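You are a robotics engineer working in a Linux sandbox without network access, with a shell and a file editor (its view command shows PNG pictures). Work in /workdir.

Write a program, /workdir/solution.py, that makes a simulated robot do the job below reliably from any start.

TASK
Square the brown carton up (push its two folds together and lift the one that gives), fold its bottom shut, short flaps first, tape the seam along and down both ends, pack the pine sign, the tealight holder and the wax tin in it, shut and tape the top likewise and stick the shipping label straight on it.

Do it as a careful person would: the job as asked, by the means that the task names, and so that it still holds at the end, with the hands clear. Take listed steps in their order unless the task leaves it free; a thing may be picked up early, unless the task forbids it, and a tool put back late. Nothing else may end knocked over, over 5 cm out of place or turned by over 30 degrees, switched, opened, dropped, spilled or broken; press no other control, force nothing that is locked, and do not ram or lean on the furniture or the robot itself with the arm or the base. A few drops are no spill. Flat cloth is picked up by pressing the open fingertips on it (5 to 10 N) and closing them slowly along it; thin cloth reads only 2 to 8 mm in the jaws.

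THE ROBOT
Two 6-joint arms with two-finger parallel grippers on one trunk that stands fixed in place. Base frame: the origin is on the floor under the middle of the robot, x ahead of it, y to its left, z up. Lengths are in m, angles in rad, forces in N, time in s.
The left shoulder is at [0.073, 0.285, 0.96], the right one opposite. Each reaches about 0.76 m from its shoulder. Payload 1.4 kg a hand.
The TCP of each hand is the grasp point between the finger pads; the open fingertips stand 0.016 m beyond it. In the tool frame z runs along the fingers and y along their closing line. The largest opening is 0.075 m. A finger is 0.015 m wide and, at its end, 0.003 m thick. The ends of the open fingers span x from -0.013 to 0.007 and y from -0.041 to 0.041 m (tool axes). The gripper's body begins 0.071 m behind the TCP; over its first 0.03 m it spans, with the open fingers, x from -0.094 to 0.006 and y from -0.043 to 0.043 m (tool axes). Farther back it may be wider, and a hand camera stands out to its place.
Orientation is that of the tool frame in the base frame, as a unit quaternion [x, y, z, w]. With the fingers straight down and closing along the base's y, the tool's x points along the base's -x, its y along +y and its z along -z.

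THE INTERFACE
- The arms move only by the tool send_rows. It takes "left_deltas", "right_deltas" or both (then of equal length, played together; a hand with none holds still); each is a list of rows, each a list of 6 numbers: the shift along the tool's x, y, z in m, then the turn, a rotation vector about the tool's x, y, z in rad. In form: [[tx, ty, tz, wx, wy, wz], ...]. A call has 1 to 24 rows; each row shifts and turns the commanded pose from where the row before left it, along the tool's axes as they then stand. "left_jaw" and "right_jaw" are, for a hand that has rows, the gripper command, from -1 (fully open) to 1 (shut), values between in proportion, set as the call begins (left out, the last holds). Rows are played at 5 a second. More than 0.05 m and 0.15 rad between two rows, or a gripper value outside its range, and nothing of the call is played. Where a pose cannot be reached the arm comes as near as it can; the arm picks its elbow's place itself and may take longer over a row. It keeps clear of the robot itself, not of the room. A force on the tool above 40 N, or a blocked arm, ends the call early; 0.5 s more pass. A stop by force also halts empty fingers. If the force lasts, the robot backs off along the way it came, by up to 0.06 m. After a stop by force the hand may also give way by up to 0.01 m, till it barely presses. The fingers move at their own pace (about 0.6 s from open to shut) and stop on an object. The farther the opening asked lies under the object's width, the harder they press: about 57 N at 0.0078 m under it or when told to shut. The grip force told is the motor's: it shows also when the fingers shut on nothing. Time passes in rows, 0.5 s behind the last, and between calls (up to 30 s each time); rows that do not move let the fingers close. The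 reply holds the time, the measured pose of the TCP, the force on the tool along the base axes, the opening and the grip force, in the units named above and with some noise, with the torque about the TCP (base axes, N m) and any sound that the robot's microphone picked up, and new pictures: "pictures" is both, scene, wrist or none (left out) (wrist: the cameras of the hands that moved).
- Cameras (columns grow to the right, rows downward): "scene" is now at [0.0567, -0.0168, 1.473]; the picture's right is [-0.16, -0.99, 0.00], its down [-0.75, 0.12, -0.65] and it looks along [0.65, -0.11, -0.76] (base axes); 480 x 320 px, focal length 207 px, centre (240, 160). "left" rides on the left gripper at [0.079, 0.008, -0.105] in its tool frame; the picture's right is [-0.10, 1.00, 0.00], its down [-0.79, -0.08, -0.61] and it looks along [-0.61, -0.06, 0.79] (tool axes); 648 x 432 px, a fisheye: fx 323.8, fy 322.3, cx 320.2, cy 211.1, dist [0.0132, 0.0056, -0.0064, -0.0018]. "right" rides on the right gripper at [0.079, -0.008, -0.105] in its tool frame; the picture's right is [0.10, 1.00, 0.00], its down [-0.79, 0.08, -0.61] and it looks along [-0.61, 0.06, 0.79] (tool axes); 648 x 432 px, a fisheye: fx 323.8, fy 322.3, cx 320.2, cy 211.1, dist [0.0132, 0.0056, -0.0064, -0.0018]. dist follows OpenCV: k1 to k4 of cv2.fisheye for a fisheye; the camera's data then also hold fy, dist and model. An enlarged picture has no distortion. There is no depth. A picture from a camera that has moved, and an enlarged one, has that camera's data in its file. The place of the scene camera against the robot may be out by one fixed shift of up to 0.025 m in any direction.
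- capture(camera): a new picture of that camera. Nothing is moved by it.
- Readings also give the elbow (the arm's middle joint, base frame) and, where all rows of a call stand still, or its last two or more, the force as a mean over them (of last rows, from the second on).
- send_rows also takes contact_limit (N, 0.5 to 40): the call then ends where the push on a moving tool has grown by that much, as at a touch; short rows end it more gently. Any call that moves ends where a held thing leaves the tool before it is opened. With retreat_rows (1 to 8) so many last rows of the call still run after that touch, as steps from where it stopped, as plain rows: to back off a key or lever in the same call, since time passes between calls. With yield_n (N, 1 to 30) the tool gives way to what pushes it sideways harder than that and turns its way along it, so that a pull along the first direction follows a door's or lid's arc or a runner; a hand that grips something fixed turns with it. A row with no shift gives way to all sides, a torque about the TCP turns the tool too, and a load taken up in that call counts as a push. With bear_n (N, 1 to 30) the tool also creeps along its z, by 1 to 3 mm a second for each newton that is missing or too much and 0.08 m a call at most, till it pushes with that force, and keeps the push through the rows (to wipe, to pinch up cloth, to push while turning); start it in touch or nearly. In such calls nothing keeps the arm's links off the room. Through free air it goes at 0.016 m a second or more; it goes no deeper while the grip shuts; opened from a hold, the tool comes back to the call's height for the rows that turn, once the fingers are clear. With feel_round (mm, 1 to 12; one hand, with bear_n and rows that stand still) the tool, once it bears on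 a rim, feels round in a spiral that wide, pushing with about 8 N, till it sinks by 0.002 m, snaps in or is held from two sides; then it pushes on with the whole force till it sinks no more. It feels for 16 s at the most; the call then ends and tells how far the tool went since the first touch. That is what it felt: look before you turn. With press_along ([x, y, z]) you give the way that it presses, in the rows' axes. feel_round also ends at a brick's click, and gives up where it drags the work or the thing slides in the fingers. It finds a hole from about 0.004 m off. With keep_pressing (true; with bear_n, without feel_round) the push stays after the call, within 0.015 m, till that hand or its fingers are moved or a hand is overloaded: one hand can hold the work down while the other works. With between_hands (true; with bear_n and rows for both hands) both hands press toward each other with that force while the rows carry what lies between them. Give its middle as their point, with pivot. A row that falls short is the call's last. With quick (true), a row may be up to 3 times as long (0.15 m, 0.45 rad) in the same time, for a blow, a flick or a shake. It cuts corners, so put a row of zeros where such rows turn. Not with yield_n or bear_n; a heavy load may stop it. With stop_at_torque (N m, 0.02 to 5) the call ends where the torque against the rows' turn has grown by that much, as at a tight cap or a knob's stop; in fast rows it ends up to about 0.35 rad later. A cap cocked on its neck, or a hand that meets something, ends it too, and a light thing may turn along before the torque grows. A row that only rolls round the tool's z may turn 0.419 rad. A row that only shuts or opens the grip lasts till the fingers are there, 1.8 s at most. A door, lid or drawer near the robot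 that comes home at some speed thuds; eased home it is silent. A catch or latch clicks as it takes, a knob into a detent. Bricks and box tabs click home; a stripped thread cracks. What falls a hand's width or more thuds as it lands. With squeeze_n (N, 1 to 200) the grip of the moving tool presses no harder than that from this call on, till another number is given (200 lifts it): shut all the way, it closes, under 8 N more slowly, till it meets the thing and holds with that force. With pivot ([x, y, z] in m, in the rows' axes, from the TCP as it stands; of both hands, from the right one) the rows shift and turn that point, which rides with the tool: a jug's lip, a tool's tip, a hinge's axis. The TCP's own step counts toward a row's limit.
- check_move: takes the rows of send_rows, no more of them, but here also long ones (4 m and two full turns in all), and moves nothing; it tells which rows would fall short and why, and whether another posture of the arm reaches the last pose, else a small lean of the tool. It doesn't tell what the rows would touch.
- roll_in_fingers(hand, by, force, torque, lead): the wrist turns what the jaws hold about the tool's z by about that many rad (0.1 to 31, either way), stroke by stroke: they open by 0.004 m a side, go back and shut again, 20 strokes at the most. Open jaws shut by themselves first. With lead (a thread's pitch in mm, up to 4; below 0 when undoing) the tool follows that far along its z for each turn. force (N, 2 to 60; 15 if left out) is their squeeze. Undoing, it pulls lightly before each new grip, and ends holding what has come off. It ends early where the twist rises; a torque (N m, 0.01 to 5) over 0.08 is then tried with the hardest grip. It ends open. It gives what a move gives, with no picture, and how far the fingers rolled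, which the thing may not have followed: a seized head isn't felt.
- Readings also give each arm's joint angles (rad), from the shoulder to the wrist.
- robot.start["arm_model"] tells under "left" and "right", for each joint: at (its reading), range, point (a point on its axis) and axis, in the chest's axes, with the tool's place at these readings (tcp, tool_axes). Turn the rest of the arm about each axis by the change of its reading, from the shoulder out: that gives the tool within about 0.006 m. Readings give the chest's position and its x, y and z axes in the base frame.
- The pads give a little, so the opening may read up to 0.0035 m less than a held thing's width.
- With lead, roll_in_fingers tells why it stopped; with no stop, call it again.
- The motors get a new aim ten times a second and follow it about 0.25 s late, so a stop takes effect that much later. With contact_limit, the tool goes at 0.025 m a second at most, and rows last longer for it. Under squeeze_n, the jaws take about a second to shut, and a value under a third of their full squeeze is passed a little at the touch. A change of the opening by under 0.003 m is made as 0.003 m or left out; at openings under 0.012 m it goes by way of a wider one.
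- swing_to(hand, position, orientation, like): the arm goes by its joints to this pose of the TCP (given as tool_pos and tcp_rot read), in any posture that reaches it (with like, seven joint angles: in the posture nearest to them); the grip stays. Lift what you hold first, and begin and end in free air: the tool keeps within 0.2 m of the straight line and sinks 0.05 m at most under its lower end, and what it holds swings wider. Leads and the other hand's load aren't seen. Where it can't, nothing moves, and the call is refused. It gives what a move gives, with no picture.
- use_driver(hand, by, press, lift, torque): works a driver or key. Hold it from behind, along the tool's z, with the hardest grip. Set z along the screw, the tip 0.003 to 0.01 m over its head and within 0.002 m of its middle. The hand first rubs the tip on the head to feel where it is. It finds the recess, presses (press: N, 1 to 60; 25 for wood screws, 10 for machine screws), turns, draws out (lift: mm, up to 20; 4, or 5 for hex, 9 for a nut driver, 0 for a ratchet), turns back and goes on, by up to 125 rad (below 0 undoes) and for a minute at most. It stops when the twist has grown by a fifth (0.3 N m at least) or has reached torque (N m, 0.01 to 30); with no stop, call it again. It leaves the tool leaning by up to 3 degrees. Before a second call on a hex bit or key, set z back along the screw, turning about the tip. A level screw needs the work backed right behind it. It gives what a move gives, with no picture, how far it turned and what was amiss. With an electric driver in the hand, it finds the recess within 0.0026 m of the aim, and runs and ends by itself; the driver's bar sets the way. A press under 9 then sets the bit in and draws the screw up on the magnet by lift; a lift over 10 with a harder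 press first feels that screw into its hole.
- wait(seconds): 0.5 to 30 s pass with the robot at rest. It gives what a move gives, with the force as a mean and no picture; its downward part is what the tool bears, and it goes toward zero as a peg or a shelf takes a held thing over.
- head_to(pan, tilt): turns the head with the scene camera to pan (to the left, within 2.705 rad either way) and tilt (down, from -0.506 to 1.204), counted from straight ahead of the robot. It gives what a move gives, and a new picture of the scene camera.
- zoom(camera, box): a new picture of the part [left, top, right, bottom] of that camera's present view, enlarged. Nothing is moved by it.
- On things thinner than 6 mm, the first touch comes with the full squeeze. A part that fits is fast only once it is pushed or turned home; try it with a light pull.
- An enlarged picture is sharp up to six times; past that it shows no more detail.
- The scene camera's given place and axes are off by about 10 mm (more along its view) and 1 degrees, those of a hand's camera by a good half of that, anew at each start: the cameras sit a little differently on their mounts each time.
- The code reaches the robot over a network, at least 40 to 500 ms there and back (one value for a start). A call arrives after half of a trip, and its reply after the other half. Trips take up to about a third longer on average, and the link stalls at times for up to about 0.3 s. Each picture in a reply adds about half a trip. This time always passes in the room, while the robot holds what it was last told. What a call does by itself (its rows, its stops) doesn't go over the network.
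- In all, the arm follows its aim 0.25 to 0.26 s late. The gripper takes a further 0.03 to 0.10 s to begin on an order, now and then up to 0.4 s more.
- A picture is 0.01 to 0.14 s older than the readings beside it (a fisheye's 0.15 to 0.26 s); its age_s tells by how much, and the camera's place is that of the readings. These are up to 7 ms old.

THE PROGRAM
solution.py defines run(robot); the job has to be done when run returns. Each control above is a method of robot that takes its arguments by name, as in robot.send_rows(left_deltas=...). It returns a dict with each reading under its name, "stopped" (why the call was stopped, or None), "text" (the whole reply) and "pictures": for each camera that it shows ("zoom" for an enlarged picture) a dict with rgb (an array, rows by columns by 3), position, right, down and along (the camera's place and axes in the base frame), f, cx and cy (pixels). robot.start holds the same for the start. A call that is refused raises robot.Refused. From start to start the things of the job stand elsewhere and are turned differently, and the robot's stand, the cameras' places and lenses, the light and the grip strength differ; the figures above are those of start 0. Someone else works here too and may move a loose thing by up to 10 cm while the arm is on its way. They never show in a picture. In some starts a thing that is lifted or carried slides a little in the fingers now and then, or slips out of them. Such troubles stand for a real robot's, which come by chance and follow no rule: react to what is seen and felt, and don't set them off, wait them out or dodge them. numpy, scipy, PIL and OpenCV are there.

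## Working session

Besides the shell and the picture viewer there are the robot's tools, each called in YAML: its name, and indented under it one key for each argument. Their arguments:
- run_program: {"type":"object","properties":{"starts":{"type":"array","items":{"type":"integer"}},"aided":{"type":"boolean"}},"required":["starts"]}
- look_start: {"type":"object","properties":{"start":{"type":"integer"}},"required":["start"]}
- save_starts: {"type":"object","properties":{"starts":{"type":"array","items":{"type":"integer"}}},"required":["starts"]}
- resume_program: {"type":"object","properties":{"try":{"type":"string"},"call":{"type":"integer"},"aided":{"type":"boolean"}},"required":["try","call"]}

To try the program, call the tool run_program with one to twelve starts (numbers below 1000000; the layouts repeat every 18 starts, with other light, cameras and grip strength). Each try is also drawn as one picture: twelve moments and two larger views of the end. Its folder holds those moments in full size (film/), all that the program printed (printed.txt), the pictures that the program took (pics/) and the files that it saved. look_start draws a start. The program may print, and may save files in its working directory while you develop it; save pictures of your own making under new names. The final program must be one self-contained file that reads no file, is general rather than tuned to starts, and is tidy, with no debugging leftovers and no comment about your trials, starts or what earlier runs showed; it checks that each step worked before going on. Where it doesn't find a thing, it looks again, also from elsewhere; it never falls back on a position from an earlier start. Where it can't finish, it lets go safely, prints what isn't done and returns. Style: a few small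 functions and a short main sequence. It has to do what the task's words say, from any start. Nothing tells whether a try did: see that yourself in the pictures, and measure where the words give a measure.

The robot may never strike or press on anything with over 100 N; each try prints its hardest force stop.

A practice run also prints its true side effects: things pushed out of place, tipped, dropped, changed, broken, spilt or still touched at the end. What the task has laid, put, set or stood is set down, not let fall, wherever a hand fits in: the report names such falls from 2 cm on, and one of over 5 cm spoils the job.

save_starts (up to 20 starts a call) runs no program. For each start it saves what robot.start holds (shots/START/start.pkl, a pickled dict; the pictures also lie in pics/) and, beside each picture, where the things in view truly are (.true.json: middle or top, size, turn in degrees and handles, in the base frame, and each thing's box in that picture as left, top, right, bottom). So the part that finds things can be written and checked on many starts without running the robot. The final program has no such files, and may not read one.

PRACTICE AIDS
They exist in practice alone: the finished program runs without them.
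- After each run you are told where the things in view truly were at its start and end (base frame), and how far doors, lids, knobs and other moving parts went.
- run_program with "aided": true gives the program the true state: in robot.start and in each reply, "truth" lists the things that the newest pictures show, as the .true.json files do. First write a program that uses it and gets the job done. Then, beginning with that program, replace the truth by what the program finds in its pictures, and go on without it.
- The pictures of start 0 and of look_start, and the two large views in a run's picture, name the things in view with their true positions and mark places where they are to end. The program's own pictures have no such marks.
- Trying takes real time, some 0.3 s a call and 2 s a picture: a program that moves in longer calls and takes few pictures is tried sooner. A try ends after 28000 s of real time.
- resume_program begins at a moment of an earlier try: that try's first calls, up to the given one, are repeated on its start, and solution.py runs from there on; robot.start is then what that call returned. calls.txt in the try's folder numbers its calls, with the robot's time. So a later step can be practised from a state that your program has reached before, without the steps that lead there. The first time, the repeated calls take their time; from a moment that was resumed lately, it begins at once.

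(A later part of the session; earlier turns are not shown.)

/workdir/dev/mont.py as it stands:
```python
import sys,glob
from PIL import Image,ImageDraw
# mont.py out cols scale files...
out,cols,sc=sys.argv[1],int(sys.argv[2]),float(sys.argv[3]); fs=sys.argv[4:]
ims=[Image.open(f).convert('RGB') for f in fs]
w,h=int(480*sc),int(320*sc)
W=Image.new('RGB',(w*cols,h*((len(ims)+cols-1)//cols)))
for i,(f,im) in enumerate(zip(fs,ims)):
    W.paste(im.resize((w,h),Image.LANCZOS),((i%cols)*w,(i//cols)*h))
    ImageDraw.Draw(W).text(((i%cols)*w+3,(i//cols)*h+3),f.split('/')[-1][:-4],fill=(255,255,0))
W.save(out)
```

resume_program:
  try: "044_start1"
  call: 172
  aided: true

```text
start 1: the program ran to its end; ended at 283 s after 18 calls; force stops 0; side effects: none; picture: runs/045_start1/film.png
truly, at the start (base frame, m): pine sign middle [0.591, -0.479, 0.764], turned -143.0 degrees; brown carton inside top [0.385, 0.045, 0.818], turned -90.0 degrees; tealight holder middle [0.481, -0.409, 0.775], turned -149.0 degrees; wax tin middle [0.562, -0.354, 0.769], turned -145.0 degrees; shipping label middle [0.505, 0.407, 0.83], turned -90.0 degrees; brown carton left bottom flap middle [0.345, 0.075, 0.748], turned to 0.0 degrees (shut 90.0, open 0.0); brown carton front bottom flap middle [0.341, 0.045, 0.742], turned to 0.0 degrees (shut 90.0, open 0.0); brown carton left wall middle [0.43, 0.075, 0.748], turned to 2.0 degrees (shut 90.0, open 0.0); red tape gun middle [0.434, 0.267, 0.784], turned 0.0 degrees; brown carton left top flap middle [0.515, 0.075, 0.748], turned to 0.0 degrees (shut 90.0, open 0.0); brown carton back bottom flap middle [0.341, -0.105, 0.751], turned to 0.0 degrees (shut 90.0, open 0.0); brown carton front top flap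 middle [0.519, 0.045, 0.742], turned to 0.0 degrees (shut 90.0, open 0.0); brown carton back wall middle [0.43, -0.105, 0.751], turned to 178.0 degrees (shut 90.0, open 0.0); brown carton right bottom flap middle [0.345, -0.135, 0.744], turned to -0.0 degrees (shut 90.0, open 0.0); black work board middle [0.44, 0.335, 0.747], turned -90.0 degrees; brown carton right wall middle [0.43, -0.135, 0.744], turned to 2.0 degrees (shut 90.0, open 0.0)
truly, at the end (base frame, m): brown carton middle [0.327, 0.025, 0.866], turned -106.0 degrees; pine sign middle [0.591, -0.479, 0.764], turned -143.0 degrees; tealight holder middle [0.481, -0.409, 0.775], turned -149.0 degrees; wax tin middle [0.562, -0.354, 0.769], turned -145.0 degrees; shipping label middle [0.505, 0.407, 0.83], turned -90.0 degrees; brown carton front bottom flap middle [0.327, 0.024, 0.955], turned to 1.4 degrees (shut 90.0, open 0.0); brown carton back bottom flap middle [0.475, -0.013, 0.955], turned to 1.5 degrees (shut 90.0, open 0.0); brown carton back wall middle [0.476, -0.013, 0.866], turned to 88.4 degrees (shut 90.0, open 0.0); brown carton right bottom flap middle [0.381, -0.061, 0.922], turned to 76.7 degrees (shut 90.0, open 0.0); brown carton left bottom flap middle [0.421, 0.073, 0.923], turned to 75.4 degrees (shut 90.0, open 0.0); brown carton right wall middle [0.372, -0.097, 0.866], turned to 91.6 degrees (shut 90.0, open 0.0); brown carton left wall middle [0.43, 0.109, 0.866], turned to 91.6 degrees (shut 90.0, open 0.0); brown carton front top flap middle [0.327, 0.024, 0.778], turned to 1.5 degrees (shut 90.0, open 0.0); brown carton back top flap middle [0.475, -0.013, 0.778], turned to 0.7 degrees (shut 90.0, open 0.0); brown carton right top flap middle [0.372, -0.097, 0.782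], turned to -0.0 degrees (shut 90.0, open 0.0); brown carton left top flap middle [0.43, 0.108, 0.782], turned to 1.2 degrees (shut 90.0, open 0.0)
truly, parts that move: brown carton left bottom flap turns from 90 (shut) to 0 (open) degrees: 0 at the start, 0 to 142.7 on the way, 75.4 at the end; brown carton front bottom flap turns from 90 (shut) to 0 (open) degrees: 0 at the start, 0 to 12.7 on the way, 1.4 at the end; brown carton left wall turns from 90 (shut) to 0 (open) degrees: 2 at the start, 2 to 92 on the way, 91.6 at the end; brown carton left top flap turns from 90 (shut) to 0 (open) degrees: 0 at the start, 0 to 1.2 on the way, 1.2 at the end; brown carton back bottom flap turns from 90 (shut) to 0 (open) degrees: 0 at the start, 0 to 12.6 on the way, 1.5 at the end; brown carton front top flap turns from 90 (shut) to 0 (open) degrees: 0 at the start, -12.7 to 1.5 on the way, 1.5 at the end; brown carton back wall turns from 90 (shut) to 0 (open) degrees: 178 at the start, 88 to 178 on the way, 88.4 at the end; brown carton right bottom flap turns from 90 (shut) to 0 (open) degrees: -0 at the start, -0 to 144.8 on the way, 76.7 at the end
   TRUE start o [ 0.403 -0.003  0.866] H [-0.  0. -1.] L [0.05 1.   0.  ] a 88.9 lb=75 rb=77
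   TRUE touch o [ 0.396 -0.003  0.866] H [-0.  0. -1.] L [0.08 1.   0.  ] a 88.9 lb=75 rb=77
   TRUE 30 o [ 0.4   -0.006  0.866] H [ 0.  0. -1.] L [0.15 0.99 0.  ] a 90.0 bb=12 fb=11 lb=76 rb=77
 l t 272.6 pos [0.33  0.014 0.976] err [-19   2  -5] [ 0.4  4.5 -0.9] F [-15   6   2] gap 0.0
 r t 272.6 pos [ 0.476 -0.029  0.977] err [ 22 -11  -4] [-1.3 -3.4 -1.9] F [16 -1  4] gap 0.0
   TRUE 60 o [ 0.407 -0.01   0.866] H [-0. -0. -1.] L [ 0.17  0.98 -0.  ] a 89.8 bb=12 bt=5 fb=12 ft=-5 lb=76 rb=77
 l t 274.7 pos [0.339 0.011 0.971] err [-35  -4  12] [-1.9  5.8 -3. ] F [-16   5  17] gap 0.0
 r t 274.7 pos [ 0.484 -0.034  0.977] err [ 54 -12  18] [ -0.5 -12.1  -4. ] F [19  0  7] gap 0.0
   TRUE 90 o [ 0.419 -0.013  0.865] H [ 0.  0. -1.] L [0.19 0.98 0.  ] a 89.8 bb=13 bt=13 fb=13 ft=-13 lb=77 rb=77
 l t 276.7 pos [0.349 0.009 0.965] err [-35 -21  36] [-6.2  3.3 -6.4] F [-12   2  25] gap 0.0
 r t 276.7 pos [ 0.494 -0.038  0.978] err [74 -2 48] [  1.9 -19.8  -4. ] F [16  3  8] gap 0.0
STOP stopped in row 3 (right hand): the arm was blocked (hand on something outside); the comman
   TRUE hard o [ 0.418 -0.013  0.866] H [-0.01  0.   -1.  ] L [ 0.2   0.98 -0.  ] a 89.9 bb=10 bt=11 fb=12 lb=77 rb=77
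 l t 278.5 pos [0.347 0.007 0.973] err [0 0 0] [0. 0. 0.] F [-4  2  4] gap 0.0
 r t 278.5 pos [ 0.501 -0.039  0.983] err [0 0 0] [0. 0. 0.] F [3 0 1] gap 0.0
   TRUE back o [0.401 0.006 0.866] H [-0. -0. -1.] L [ 0.27  0.96 -0.  ] a 91.5 lb=75 rb=77
```

```bash
cd /workdir; ls; ls dev; cat dev/lib0.py dev/lib1.py
```

```text
__pycache__
dev
pics
runs
shots
solution.py
start0
tab.py
e1.py
e10.py
e11.py
e12.py
e13.py
e14.py
e15.py
e16.py
e17.py
e18.py
e19.py
e2.py
e20.py
e21.py
e3.py
e4.py
e5.py
e6.py
e7.py
e8.py
e9.py
fitj.py
kin.py
last.sh
lay.py
lib0.py
lib1.py
lib2.py
lib3.py
mk.sh
mont.py
ortho.py
p.sh
s1.py
s2.py
import numpy as np
from scipy.spatial.transform import Rotation as Rot
np.set_printoptions(precision=4,suppress=True,linewidth=160)
SIDE={'left':1.0,'right':-1.0}
def unit(v):
    v=np.asarray(v,float); return v/np.linalg.norm(v)
def frame(z,x):
    z=unit(z); x=np.asarray(x,float); x=unit(x-z*(x@z))
    return np.column_stack([x,np.cross(z,x),z])
def rot(axis,deg): return Rot.from_rotvec(unit(axis)*np.radians(deg)).as_matrix()
def joints(hand,p,R):
    """(yaw, shoulder, elbow, pitch, wrist yaw, roll), margin"""
    w=p-0.1662*R[:,2]-0.044*R[:,0]-np.array([0.06,0.3*SIDE[hand],0.96])
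    yaw=np.arctan2(w[1],w[0]); Rz=rot([0,0,1],np.degrees(yaw)); Rl=Rz.T@R
    z=Rl[:,2]; side=np.arcsin(np.clip(z[1],-1,1)); pitch=np.arctan2(-z[2],z[0])
    r=np.hypot(w[0],w[1])-0.02-0.074*np.cos(pitch); h=w[2]+0.074*np.sin(pitch)
    a,b=0.264,np.hypot(0.245,0.06); d=np.hypot(r,h)
    c=(a*a+d*d-b*b)/(2*a*d); up=np.arctan2(h,r)+np.arccos(np.clip(c,-1,1))
    fore=np.arctan2(h-a*np.sin(up),r-a*np.cos(up))-np.arctan2(0.06,0.245)
    q2=np.pi/2-up; q3=-fore-q2+np.pi/2; q4=pitch+fore
    x0=np.array([-np.sin(pitch),0,-np.cos(pitch)]); y0=np.cross(z,x0)
    roll=np.arctan2(Rl[:,0]@y0,Rl[:,0]@x0)
    q=np.array([yaw,q2,q3,q4,side,roll])
    m=min((a+b-d)*10,2.5-abs(yaw),q2+1.536,2.059-q2,q3-0.035,3.054-q3,1.536-abs(q4),1.536-abs(side),2.059-abs(roll))
    return q,m
DOWN=frame([0,0,-1],[-1,0,0])
def tool_pose(hand,q):
    yaw,q2,q3,q4,side,roll=q
    fore=np.pi/2-q2-q3; pitch=q4-fore
    r=0.02+0.264*np.sin(q2)+0.245*np.cos(fore)-0.06*np.sin(fore)+0.074*np.cos(pitch)
    h=0.264*np.cos(q2)+0.245*np.sin(fore)+0.06*np.cos(fore)-0.074*np.sin(pitch)
    z=np.array([np.cos(pitch)*np.cos(side),np.sin(side),-np.sin(pitch)*np.cos(side)])
    x0=np.array([-np.sin(pitch),0,-np.cos(pitch)]); x=x0*np.cos(roll)+np.cross(z,x0)*np.sin(roll)
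    Rz=rot([0,0,1],np.degrees(yaw)); R=Rz@frame(z,x)
    return np.array([0.06,0.3*SIDE[hand],0.96])+Rz@[r,0,h]+R@[0.044,0,0.1662],R
DRAG=np.array([0.005,0.016,0.019,0.02,0.018,0.013])
STIFF=np.array([80,80,80,10,10,10.])
def jacobian(h,q,at=(0,0,0)):
    p,R=tool_pose(h,q); J=np.zeros((3,6))
    for i in range(6):
        p1,R1=tool_pose(h,q+1e-4*np.eye(6)[i]); J[:,i]=(p1+R1@at-p-R@at)/1e-4
    return J
class Rig:
    def __init__(s,robot):
        s.r=robot; s.last=robot.start; s.cmd={h:s.pose(h) for h in SIDE}; s.aim=dict(s.cmd); s.lead={h:np.zeros(6) for h in SIDE}
        s.log=[]; s.load={h:None for h in SIDE}; s.push={h:np.zeros(3) for h in SIDE}; s.at={h:np.array([-0.003,0,0.014]) for h in SIDE}
    def pose(s,h):
        return np.array(s.last[h+'_tool_pos']),Rot.from_quat(s.last[h+'_tcp_rot']).as_matrix()
    def swing(s,h,p,R):
        s.last=s.r.swing_to(hand=h,position=[float(v) for v in p],orientation=[float(v) for v in Rot.from_matrix(R).as_quat()])
        s.cmd[h]=s.aim[h]=(np.array(p,float),R); s.lead[h]=np.zeros(6)
    def rows(s,h,way,n):
        out=[]; p,R=s.aim[h]; cp,cR=s.cmd[h]; q=joints(h,p,R)[0]; lead=s.lead[h]; F=s.push[h]
        for (p1,R1,*F1),k in zip(way,n):
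            w=Rot.from_matrix(R.T@R1).as_rotvec(); p0,R0,F0=p,R,F; F1=np.array(F1[0],float) if F1 else np.zeros(3)
            for i in range(1,k+1):
                p=p0+(p1-p0)*i/k; R=R0@Rot.from_rotvec(w*i/k).as_matrix()
                qn,m=joints(h,p,R)
                if m<0 and i==k: print('OUT OF REACH',h,p.round(2),qn.round(1),round(m,2))
                lead=np.clip(lead+8*(qn-q),-DRAG,DRAG); q=qn
                F=F0+(F1-F0)*i/k
                pn,Rn=tool_pose(h,q+lead+(jacobian(h,q,s.at[h]).T@F/STIFF if F.any() else 0)+(jacobian(h,q,s.load[h][1])[2]*s.load[h][0]/STIFF if s.load[h] else 0))
                d=cR.T@(pn-cp); t=Rot.from_matrix(cR.T@Rn).as_rotvec()
                f=min(1,0.049/max(np.linalg.norm(d),1e-9),0.148/max(np.linalg.norm(t),1e-9))
                cp,cR=cp+cR@d*f,cR@Rot.from_rotvec(t*f).as_matrix()
                out.append(([*(d*f),*(t*f)],(cp,cR),(p,R),lead,F))
        return out
    def go(s,left=None,right=None,step=0.03,turn=0.1,jaw=None,rest=0,**kw):
        ways={h:(w if isinstance(w,list) else [w]) for h,w in(('left',left),('right',right)) if w is not None}
        n=[]
        for i in range(len(next(iter(ways.values())))):
            k=1
            for h,w in ways.items():
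                a=w[i-1] if i else s.aim[h]
                k=max(k,np.linalg.norm(np.array(w[i][0])-a[0])/step,Rot.from_matrix(a[1].T@w[i][1]).magnitude()/turn,np.linalg.norm((np.array(w[i][2]) if len(w[i])>2 else 0)-(s.push[h] if not i else np.array(a[2]) if len(a)>2 else np.zeros(3)))/2.5)
            n.append(int(np.ceil(k-1e-6)))
        rows={h:s.rows(h,[(np.array(p,float),*R) for p,*R in w],n) for h,w in ways.items()}
        for h in rows: rows[h]+=[([0]*6,*rows[h][-1][1:])]*rest
        N=sum(n)+rest; pics=kw.pop('pictures',None)
        for i in range(0,N,24):
            a={h+'_deltas':[[float(v) for v in r[0]] for r in rows[h][i:i+24]] for h in rows}
            if jaw is not None: a.update({h+'_jaw':(jaw[h] if isinstance(jaw,dict) else jaw) for h in rows if not isinstance(jaw,dict) or h in jaw})
            if pics and i+24>=N: a['pictures']=pics
            s.last=s.r.send_rows(**a,**kw)
            for h in rows: _,s.cmd[h],s.aim[h],s.lead[h],s.push[h]=rows[h][i:i+24][-1]
            s.log.append({h:(s.cmd[h],s.aim[h],s.pose(h),s.last[h+'_force'],s.last[h+'_ft_torque']) for h in SIDE})
            extra=[l for l in s.last['text'].split('\n') if not l.startswith(('time','left_','right_','chest','head','left joints','right joints','stops so far','stopped in'))]
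            if extra: print('TEXT',extra)
            if s.last['stopped']:
                print('STOP',s.last['stopped'][:90])
                for h in rows: s.cmd[h]=s.aim[h]=s.pose(h); s.lead[h]=np.zeros(6); s.push[h]=np.zeros(3)
                break
        return s.last
    def end(s,h):
        p,R=s.pose(h); return p+R@[-0.003,0,0.016]
    def show(s,h,tag=''):
        p,R=s.pose(h); c,C=s.aim[h]
        print(tag,h[0],'t',s.last['time'],'pos',p.round(3),'err',np.round((p-c)*1000).astype(int),np.round(np.degrees(Rot.from_matrix(R@C.T).as_rotvec()),1),'F',np.round(s.last[h+'_force']).astype(int),'gap',s.last[h+'_finger_gap'])
def tip(p,R,at=(-0.003,0,0.016)):
    return np.array(p,float)-R@np.array(at),R
def project(pic,P):
    d=np.asarray(P,float)-pic['position']; x,y,z=d@pic['right'],d@pic['down'],d@pic['along']
    if pic.get('model')=='fisheye':
        r=np.hypot(x,y); t=np.arctan2(r,z); k=pic['dist']
        g=t*(1+k[0]*t**2+k[1]*t**4+k[2]*t**6+k[3]*t**8)/np.maximum(r,1e-9)
        return np.stack([pic['cx']+pic['f']*g*x,pic['cy']+pic['fy']*g*y],-1)
    return np.stack([pic['cx']+pic['f']*x/z,pic['cy']+pic.get('fy',pic['f'])*y/z],-1)
def zoom(robot,cam,pic,pt,half):
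    u,v=project(pic,pt); H,W=pic['rgb'].shape[:2]
    u=np.clip(u,half*1.5,W-half*1.5); v=np.clip(v,half,H-half)
    return robot.zoom(camera=cam,box=[int(u-half*1.5),int(v-half),int(u+half*1.5),int(v+half)])
def tell(r,tag=''):
    out=[]
    for t in r.get('truth',[]):
        n=t['name']
        if n.startswith('brown carton') and 'now' in t: out.append('%s=%.1f'%(''.join(w[0] for w in n.split()[2:]),t['now']))
        if n=='brown carton inside': out.insert(0,'in%s y%d'%(t['top'],t['yaw']))
    print('   TRUE',tag,' '.join(sorted(o for o in out if not o.endswith(('=0.0','=-0.0','=0.1','=0.2','=-0.1')))))
CAMK={'left':np.column_stack([[-0.10,1,0],[-0.79,-0.08,-0.61],[-0.61,-0.06,0.79]]),'right':np.column_stack([[0.10,1,0],[-0.79,0.08,-0.61],[-0.61,0.06,0.79]])}
def look_pose(h,eye,target,xhint):
    al=unit(np.array(target)-eye); x=np.array(xhint,float); dn=unit(-(x-al*(x@al)))
    C=np.column_stack([np.cross(dn,al),dn,al]); u,_,v=np.linalg.svd(CAMK[h]); R=C@(u@v).T
    return np.array(eye)-R@[0.079,0.008*SIDE[h],-0.105],R

UP=np.array([0,0,1.])
def heading(deg): return np.array([np.cos(np.radians(deg)),np.sin(np.radians(deg)),0])
def gun_tcp(roller,G,beta,rev,L):
    n,t,a=G[:,0],-G[:,1],G[:,2]; b=np.radians(beta)
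    z=np.cos(b)*n-np.sin(b)*a; y=t if rev else -t
    return roller-L*n-0.0335*t+0.002*z,np.column_stack([np.cross(y,z),y,z])
def upright(T,gam):
    g=np.radians(gam); n=-np.cos(g)*UP-np.sin(g)*T; t=np.cos(g)*T-np.sin(g)*UP
    return np.column_stack([n,-t,np.cross(t,n)])
def gun_true(t,G0):
    from scipy.optimize import least_squares
    c=np.array(t['centre']); d=np.array(t['handles'][0])-c
    def f(w):
        G=Rot.from_rotvec(w).as_matrix()@G0; n=G[:,0]
        return [*((G@[-0.0935,-0.017,0]-d)/0.0005),(np.degrees(np.arccos(G[2,2]))-t['tilt'])/0.3,*(0.02*w),((np.degrees(np.arctan2(n[1],n[0]))-t['yaw']+180)%360-180)/0.5]
    G=Rot.from_rotvec(least_squares(f,np.zeros(3)).x).as_matrix()@G0
    return c+G@[0.1415,-0.0505,0],G
```

```bash
cd /workdir; cat dev/lib2.py dev/lib3.py; cat dev/e21.py; cat dev/mk.sh dev/p.sh dev/last.sh
```

```text
TABLE=0.740
class Truth:
    def __init__(s,robot,pan=0.0,tilt=1.0):
        s.r=robot; s.pic=robot.head_to(pan=pan,tilt=tilt)['pictures']['scene']
    def look(s,tag=None,pt=(0.41,0.0,0.84),half=85):
        r=zoom(s.r,'scene',s.pic,pt,half); s.th={t['name']:t for t in r['truth']}
        if tag is not None: tell(r,tag)
        return s.th
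    def lying(s,tag=None):
        th=s.look(tag); t=th['brown carton inside']; Y=rot(UP,t['yaw']+90)
        a=[th[n]['now'] for n in ('brown carton left wall','brown carton right wall') if n in th]
        return np.array([*t['top'][:2],TABLE])+Y[:,0]*0.045,Y,(a[0] if a else 180-th['brown carton back wall']['now'])
def fold_at(c,Y,a,r=0.15,o=0.0):
    a=np.radians(a); s=Y[:,1]
    return c-0.105*s+r*(-np.cos(a)*s+np.sin(a)*UP)+o*(-np.sin(a)*s-np.cos(a)*UP)+0.0035*UP
def ease(g,see):
    c,Y,a=see.lying('start'); f,s=Y[:,0],Y[:,1]
    RL=Y@rot([1,0,0],-5)@rot([0,1,0],-14)@rot(UP,-90)@DOWN; RR=Y@rot([1,0,0],30)@DOWN
    E=c+0.035*s-0.1255*f; C=c-0.255*s-0.035*f
    L=lambda d,z=0: tip(E+d*f+z*UP,RL)
    Q=lambda d,z=0: tip(C-d*s+z*UP,RR)
    g.swing('left',*L(-0.015,0.08)); g.swing('right',*Q(0.012,0.1))
    g.go(left=L(-0.012,0.02),right=Q(0.012,0.02),jaw=1,rest=2)
    g.go(left=L(-0.012,-0.005),right=Q(0.012,-0.005),step=0.004,rest=1); g.show('left'); g.show('right')
    E[2]=g.end('left')[2]; C[2]=g.end('right')[2]
    g.go(left=[L(-0.012,0.007),L(0.008,0.007),L(0.008,0.007)],step=0.004,rest=1); g.show('left')
    g.go(left=[L(0.008,-0.002),(*L(0.008,0.0035),-15*UP)],step=0.003,rest=2); g.show('left')
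    c,_,_=see.lying('pinned'); E=g.end('left'); c=c-0.035*f
    def pair(a,P,N=15):
        q=fold_at(c,Y,a,0.15,0.006); u=unit(E-q)
        return dict(left=(*L(0),-N*UP-0.5*P*(u-u[2]*UP)),right=(*tip(q,RR),P*u))
    g.go(right=Q(-0.004,-0.002),step=0.004)
    for a,P in ((4,4),(12,9),(22,10),(32,10)):
        g.go(**pair(a,P),step=0.006,rest=2); see.lying(a); g.show('left'); g.show('right')
    g.r.wait(seconds=5); see.lying('held')
    for a,P in ((22,5),(10,2)): g.go(**pair(a,P),step=0.008)
    g.go(left=[L(0),L(-0.02,0.06)],right=[Q(0.012,0.02),Q(0.012,0.04)],step=0.015,rest=1); see.lying('let go')
def square(g,see,shift):
    c,Y,a=see.lying(); f,s=Y[:,0],Y[:,1]
    RR=Y@rot([1,0,0],30)@DOWN
    L=lambda c,lean,d=0.003,z=0: tip(c+(0.105+d)*s+z*UP,Y@rot([1,0,0],-lean)@DOWN)
    Q=lambda c,a,r=0.15,o=0.006: tip(fold_at(c,Y,a,r,o),RR)
    C=c-0.255*s
    g.go(left=[L(c,0,0.015,0.06),L(c,0,0.015,0.02)],right=[tip(C-0.012*s+0.04*UP,RR),tip(C-0.012*s+0.02*UP,RR)],step=0.015,rest=1)
    g.go(left=[L(c,0,0.015,-0.004),L(c,0,-0.002,-0.004)],right=[tip(C-0.012*s+0.006*UP,RR),Q(c,a,0.145)],step=0.004,rest=1); see.lying('touch')
    for a,F,k,lean in ((15,10,0,0),(30,10,0.15,0),(50,6,0.45,3),(70,4,0.8,20),(90,2,1,38)):
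        c1=c-k*shift*s
        g.go(left=(*L(c1,lean,z=-0.004),-F*s),right=(*Q(c1,a,0.15 if a<60 else 0.14),F*s),step=0.008,rest=2); a1=see.lying(a)[2]; g.show('left'); g.show('right')
        if a>20 and a1<10: return
    for top in (90,105,120):
        g.go(left=(*L(c1,top-62,z=-0.004),-s),right=(*Q(c1,top,0.14),s),step=0.008,rest=3); see.lying(top)
        g.go(right=Q(c1,top-40,0.14),step=0.01,rest=3); see.lying('back')
    g.r.wait(seconds=10); see.lying('later')
    g.go(left=L(c1,45,0.04,0.05),right=Q(c1,80,0.14,0.04)); see.lying('clear')
from scipy.optimize import least_squares
def carton_fit(th):
    def model(x):
        K=Rot.from_rotvec(x[3:6]).as_matrix(); H,L,W=K.T; a=x[6]; d=-np.cos(a)*L+np.sin(a)*W; n=np.sin(a)*L+np.cos(a)*W; o=x[:3]
        side={'front':(o-0.075*d-0.00175*W,L,0.051),'back':(o+0.075*d+0.00175*W,-L,0.051),'left':(o+0.105*L+0.00175*n,d,0.047),'right':(o-0.105*L-0.00175*n,-d,0.047)}
        r=[]
        for k,(p,ax,h) in side.items():
            t=th.get('brown carton %s wall'%k)
            if t: r+=[*(p-t['centre']),*(0.1*(H+t['axis'])),0.1*(a-np.radians(180-t['now'] if k=='back' else t['now']))]
            for e,sg in (('bottom',1),('top',-1)):
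                t=th.get('brown carton %s %s flap'%(k,e))
                if t: r+=[*(p-sg*h*H-t['pivot']),*(0.1*(sg*ax-t['axis']))]
        return r+[1e-5*(a-np.pi/2)]
    best=None
    for b in (0,1.57,-1.57,3.0):
        s=least_squares(model,[0.4,0,0.82,0,b,0,1.4])
        if best is None or s.cost<best.cost: best=s
        if best.cost<2e-5: break
    x=best.x
    if best.cost>5e-5: print('poor truth fit',best.cost)
    return x[:3],Rot.from_rotvec(x[3:6]).as_matrix(),np.degrees(x[6])
def carton(s,tag=None,pt=(0.41,-0.02,0.86),half=90):
    r=zoom(s.r,'scene',s.pic,pt,half); s.th=th={t['name']:t for t in r['truth']}
    o,K,a=carton_fit(th)
    if tag is not None:
        fl=' '.join(sorted('%s=%.0f'%(''.join(w[0] for w in n.split()[2:4]),t['now']) for n,t in th.items() if n.endswith('flap') and abs(t['now'])>2))
        print('   TRUE',tag,'o',o.round(3),'H',K[:,0].round(2),'L',K[:,1].round(2),'a %.1f'%a,fl)
    return o,K,a
def lying(s,tag=None):
    o,K,a=carton(s,tag); Y=rot(UP,np.degrees(np.arctan2(K[1,0],K[0,0])))
    c=o+0.075*np.cos(np.radians(a))*Y[:,1]; c[2]=TABLE
    return c,Y,a
Truth.carton=carton; Truth.lying=lying
def poke(h,o,Y,tau,psi,flip=1,out=0.0):
    f,s=Y[:,0],Y[:,1]; N=-SIDE[h]*s; e=np.cos(np.radians(psi))*f-np.sin(np.radians(psi))*UP
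    z=np.cos(np.radians(tau))*N+np.sin(np.radians(tau))*e
    return tip(o-(0.1085+out)*N,frame(z,flip*e),(-0.011 if flip>0 else 0.005,0,0.015))
def tip_over(g,see,o,Y,o1,Y1,half,fork,psi,sign=1,P=12,off=(0,0.03),piv=(18,45,-1),fk=(18,-1)):
    pivot='left' if fork=='right' else 'right'
    def both(o,Y,th,out=0,F=0):
        q=o+Y@rot([0,1,0],sign*th)@[off[0],0,off[1]]
        return {h:(*(poke(h,q,Y,fk[0],psi+sign*th,fk[1],out) if h==fork else poke(h,q,Y,*piv,out)),-SIDE[h]*F*Y[:,1]+(0.4*UP if F else 0)) for h in SIDE}
    def way(*ps): return {h:[p[h] for p in ps] for h in SIDE}
    a=both(o+0.06*UP,Y,0,0.04)
    g.travel(**a)
    g.go(**way(both(o,Y,0,0.02)),jaw={fork:-0.5,pivot:1},rest=1)
    g.go(**way(both(o,Y,0,-0.004)),step=0.006,rest=1)
    g.go(**way(both(o,Y,0,0,P)),step=0.006,rest=2); see.carton('squeezed'); g.show('left'); g.show('right')
    w=Rot.from_matrix(Y1@Y.T).as_rotvec()
    def at(th,clear):
        k=th/90; r=np.radians(th); p=o+(o1-o)*k; p[2]=TABLE+half[0]*np.sin(r)+half[1]*np.cos(r)+clear
        return both(p,Rot.from_rotvec(w*k).as_matrix()@Y,th,0,P)
    g.go(**way(at(0,0.025)),step=0.01,rest=1); z=see.carton('lifted')[0][2]
    if z<o[2]+0.008: return
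    g.go(**way(*[at(t,0.025) for t in (15,30,45)]),step=0.012,turn=0.08,rest=1); see.carton('45')
    g.go(**way(*[at(t,0.025) for t in (60,75,90)]),step=0.012,turn=0.08,rest=1); see.carton('90'); g.show('left'); g.show('right')
    g.go(**way(at(90,-0.004)),step=0.005,rest=1); see.carton('down')
    p=np.array([*o1[:2],TABLE+half[0]])
    g.go(**way(both(p,Y1,90,0.0),both(p,Y1,90,0.025)),step=0.008,rest=1); see.carton('let go')
def travel(g,jaw=None,**goals):
    qs={h:(joints(h,*g.aim[h])[0],joints(h,*p[:2])[0]) for h,p in goals.items()}
    n=max(2,int(np.ceil(max(np.abs(b-a).max() for a,b in qs.values())/0.12)))
    return g.go(**{h:[tool_pose(h,a+(b-a)*i/n) for i in range(1,n+1)] for h,(a,b) in qs.items()},step=0.045,turn=0.14,jaw=jaw,rest=1)
Rig.travel=travel
def standing(s,tag=None):
    o,K,a=carton(s,tag); return o,rot(UP,np.degrees(np.arctan2(K[1,1],K[0,1]))-90),a
Truth.standing=standing
def short_flaps(g,see,o,Y,top=135):
    f,s=Y[:,0],Y[:,1]
    def at(h,th,r=0.055,out=0.0,F=0):
        N=-SIDE[h]*s; t=np.radians(th); d=np.cos(t)*UP+np.sin(t)*N; n=np.sin(t)*UP-np.cos(t)*N
        P=o+0.047*UP-0.1068*N+r*d+(0.002+out)*n+0.005*f
        R=poke(h,o,Y,np.interp(th,[0,90,135],[40,50,58]),78,1)[1]
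        return (*tip(P,R,(0.0,0,0.016)),-F*n)
    both=lambda *a,**k: {h:at(h,*a,**k) for h in SIDE}
    way=lambda *ps: {h:[p[h] for p in ps] for h in SIDE}
    g.travel(**both(0,0.06,0.03),jaw=1)
    g.go(**both(0,out=0.0),step=0.008,rest=1); see.carton('touch')
    for ths in ((15,30),(45,60),(75,90)):
        g.go(**way(*[both(t,F=min(3,t/15)) for t in ths]),step=0.008,rest=1); see.carton(ths[-1]); g.show('left'); g.show('right')
    g.go(**way(*[both(t) for t in (75,60,45,30)]),step=0.012,rest=1); see.carton('back')
    g.go(**way(*[both(t,F=3) for t in (45,60,75,90,105,120,top)]),step=0.01,rest=2); see.carton(top); g.show('left'); g.show('right')
    g.go(**way(*[both(t) for t in (120,105,90,75)],both(45,0.06,0.03)),step=0.012,rest=1); see.carton('back')
def long_flaps(g,see,o,Y,F=5):
    f,s=Y[:,0],Y[:,1]
    def at(h,th,r=0.058,out=0.0,F=0,z=0):
        N=SIDE[h]*f; t=np.radians(th); d=np.cos(t)*UP+np.sin(t)*N; n=np.sin(t)*UP-np.cos(t)*N
        P=o+(0.051+z)*UP-0.0768*N+r*d+(0.002+out+0.006*np.cos(t)**4)*n+SIDE[h]*s*np.interp(th,[50,90],[0,0.02])
        R=poke(h,o,Y,42,75 if h=='left' else 85,1)[1]
        return (*tip(P,R,(0.0,0,0.016)),-F*n)
    both=lambda *a,**k: {h:at(h,*a,**k) for h in SIDE}
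    way=lambda *ps: {h:[p[h] for p in ps] for h in SIDE}
    g.go(**{h:(g.aim[h][0]+0.05*UP,g.aim[h][1]) for h in SIDE})
    g.go(**both(0,out=0.015,z=0.045),jaw=1)
    g.go(**way(both(0,out=0.015),both(0)),step=0.008,rest=1); see.carton('touch')
    for ths in ((15,30),(45,60),(75,90)):
        g.go(**way(*[both(t,F=min(F,t/8)) for t in ths]),step=0.008,rest=1); see.carton(ths[-1]); g.show('left'); g.show('right')
    g.go(**both(90,F=10),step=0.008,rest=1); see.carton('hard'); g.show('left'); g.show('right')
    g.go(**way(*[both(t) for t in (75,60,45,30,15)],both(0,out=0.015)),step=0.012,rest=1); see.carton('back')
def run(robot):
    g=Rig(robot); see=Truth(robot)
    for h in SIDE: g.swing(h,*g.pose(h))
    o,Y,a=see.standing('start')
    long_flaps(g,see,o,Y)
cd /workdir; cat dev/lib0.py dev/lib1.py dev/lib2.py $(ls dev/lib3.py 2>/dev/null) dev/$1.py > solution.py; python3 -m py_compile solution.py
cd /workdir; cat $(ls -d runs/* | tail -1)/printed.txt | cut -c1-${1:-220}
# usage: last.sh cols scale [glob]
cd /workdir; d=$(ls -d runs/* | tail -1); echo $d; python3 dev/mont.py pics/a.png ${1:-4} ${2:-0.8} $d/pics/${3:-*zoom.png}
```

```bash
cd /workdir; ls runs | tail -5; ls runs/045_start1 runs/045_start1/pics | head -40; cat runs/045_start1/printed.txt | cut -c1-200; ls pics | head -50
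```

```text
041_start1
042_start1
043_start1
044_start1
045_start1
runs/045_start1:
calls.txt
film
film.png
pics
printed.txt
solution.py

runs/045_start1/pics:
210_zoom.json
210_zoom.png
211_scene.json
211_scene.png
214_zoom.json
214_zoom.png
218_zoom.json
218_zoom.png
220_zoom.json
220_zoom.png
222_zoom.json
222_zoom.png
224_zoom.json
224_zoom.png
227_zoom.json
227_zoom.png
229_zoom.json
229_zoom.png
   TRUE start o [ 0.403 -0.003  0.866] H [-0.  0. -1.] L [0.05 1.   0.  ] a 88.9 lb=75 rb=77
   TRUE touch o [ 0.396 -0.003  0.866] H [-0.  0. -1.] L [0.08 1.   0.  ] a 88.9 lb=75 rb=77
   TRUE 30 o [ 0.4   -0.006  0.866] H [ 0.  0. -1.] L [0.15 0.99 0.  ] a 90.0 bb=12 fb=11 lb=76 rb=77
 l t 272.6 pos [0.33  0.014 0.976] err [-19   2  -5] [ 0.4  4.5 -0.9] F [-15   6   2] gap 0.0
 r t 272.6 pos [ 0.476 -0.029  0.977] err [ 22 -11  -4] [-1.3 -3.4 -1.9] F [16 -1  4] gap 0.0
   TRUE 60 o [ 0.407 -0.01   0.866] H [-0. -0. -1.] L [ 0.17  0.98 -0.  ] a 89.8 bb=12 bt=5 fb=12 ft=-5 lb=76 rb=77
 l t 274.7 pos [0.339 0.011 0.971] err [-35  -4  12] [-1.9  5.8 -3. ] F [-16   5  17] gap 0.0
 r t 274.7 pos [ 0.484 -0.034  0.977] err [ 54 -12  18] [ -0.5 -12.1  -4. ] F [19  0  7] gap 0.0
   TRUE 90 o [ 0.419 -0.013  0.865] H [ 0.  0. -1.] L [0.19 0.98 0.  ] a 89.8 bb=13 bt=13 fb=13 ft=-13 lb=77 rb=77
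 l t 276.7 pos [0.349 0.009 0.965] err [-35 -21  36] [-6.2  3.3 -6.4] F [-12   2  25] gap 0.0
 r t 276.7 pos [ 0.494 -0.038  0.978] err [74 -2 48] [  1.9 -19.8  -4. ] F [16  3  8] gap 0.0
STOP stopped in row 3 (right hand): the arm was blocked (hand on something outside); the comman
   TRUE hard o [ 0.418 -0.013  0.866] H [-0.01  0.   -1.  ] L [ 0.2   0.98 -0.  ] a 89.9 bb=10 bt=11 fb=12 lb=77 rb=77
 l t 278.5 pos [0.347 0.007 0.973] err [0 0 0] [0. 0. 0.] F [-4  2  4] gap 0.0
 r t 278.5 pos [ 0.501 -0.039  0.983] err [0 0 0] [0. 0. 0.] F [3 0 1] gap 0.0
   TRUE back o [0.401 0.006 0.866] H [-0. -0. -1.] L [ 0.27  0.96 -0.  ] a 91.5 lb=75 rb=77
a.png
all_scene.png
b.png
```

View /workdir/start0/pics/000_scene.png

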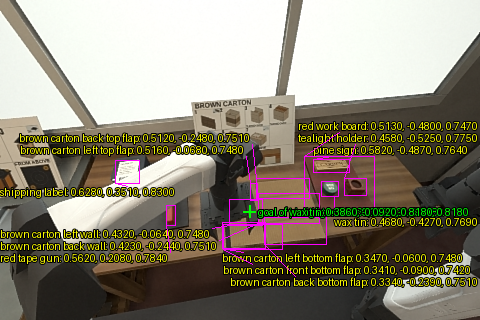

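```bash
cd /workdir; sh dev/last.sh 3 0.9; cat shots/1/pics/*scene*.true.json | head -150 | tr -d ' \n' | cut -c1-3000
```

```text
runs/045_start1
{"time_s":0.0,"things":[{"name":"pinesign","centre":[0.591,-0.479,0.764],"size":[0.14,0.05,0.019],"yaw":-143.0,"tilt":0,"foot_top_z":[0.755,0.774],"box":[355,128,397,162]},{"name":"browncartoninside","top":[0.385,0.045,0.818],"size":[0.198,0.138],"yaw":-90.0},{"name":"tealightholder","centre":[0.481,-0.409,0.775],"size":[0.052,0.052,0.04],"yaw":-149.0,"tilt":0,"foot_top_z":[0.755,0.795],"box":[352,157,380,181]},{"name":"waxtin","centre":[0.562,-0.354,0.769],"size":[0.056,0.056,0.028],"yaw":-145.0,"tilt":0,"foot_top_z":[0.755,0.783],"box":[333,142,352,159]},{"name":"shippinglabel","centre":[0.505,0.407,0.83],"size":[0.076,0.114,0.0],"yaw":-90.0,"tilt":0,"foot_top_z":[0.829,0.831],"box":[98,145,130,170]},{"name":"browncartonleftbottomflap","centre":[0.345,0.075,0.748],"handles":[[0.315,0.051,0.749]],"moves":"turns","axis":[0.0,-1.0,0.03],"pivot":[0.383,0.075,0.748],"now":0.0,"shut_open":[90.0,0.0],"box":[195,199,242,224]},{"name":"browncartonfrontbottomflap","centre":[0.341,0.045,0.742],"handles":[[0.311,0.079,0.742]],"moves":"turns","axis":[0.0,1.0,0.0],"pivot":[0.379,0.045,0.742],"now":0.0,"shut_open":[90.0,0.0],"box":[195,202,262,226]},{"name":"browncartonleftwall","centre":[0.43,0.075,0.748],"moves":"turns","axis":[-1.0,0.0,0.0],"pivot":[0.43,0.0,0.749],"now":2.0,"shut_open":[90.0,0.0],"box":[196,174,243,201]},{"name":"redtapegun","centre":[0.434,0.267,0.784],"size":[0.307,0.125,0.058],"yaw":0.0,"tilt":0,"foot_top_z":[0.755,0.813],"handles":[[0.34,0.25,0.784]],"box":[139,149,172,230]},{"name":"browncartonlefttopflap","centre":[0.515,0.075,0.748],"handles":[[0.545,0.075,0.748]],"moves":"turns","axis":[0.0,1.0,-0.03],"pivot":[0.477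,0.075,0.748],"now":0.0,"shut_open":[90.0,0.0],"box":[200,156,242,175]},{"name":"browncartonbackbottomflap","centre":[0.341,-0.105,0.751],"handles":[[0.311,-0.139,0.751]],"moves":"turns","axis":[0.0,-1.0,0.0],"pivot":[0.379,-0.105,0.751],"now":0.0,"shut_open":[90.0,0.0],"box":[244,200,312,224]},{"name":"browncartonfronttopflap","centre":[0.519,0.045,0.742],"handles":[[0.549,0.045,0.742]],"moves":"turns","axis":[0.0,-1.0,0.0],"pivot":[0.481,0.045,0.742],"now":0.0,"shut_open":[90.0,0.0]},{"name":"browncartonbackwall","centre":[0.43,-0.105,0.751],"moves":"turns","axis":[-1.0,0.0,0.0],"pivot":[0.43,-0.21,0.749],"now":178.0,"shut_open":[90.0,0.0],"box":[242,173,309,201]},{"name":"browncartonrightbottomflap","centre":[0.345,-0.135,0.744],"handles":[[0.315,-0.111,0.744]],"moves":"turns","axis":[0.0,1.0,-0.03],"pivot":[0.383,-0.135,0.744],"now":-0.0,"shut_open":[90.0,0.0]},{"name":"blackworkboard","centre":[0.44,0.335,0.747],"size":[0.28,0.33,0.015],"yaw":-90.0,"tilt":0,"foot_top_z":[0.74,0.755],"box":[81,144,186,236]},{"name":"browncartonrightwall","centre":[0.43,-0.135,0.744],"moves":"turns","axis":[-1.0,0.0,0.0],"pivot":[0.43,-0.06,0.743],"now":2.0,"shut_open":[90.0,0.0]}]}
```

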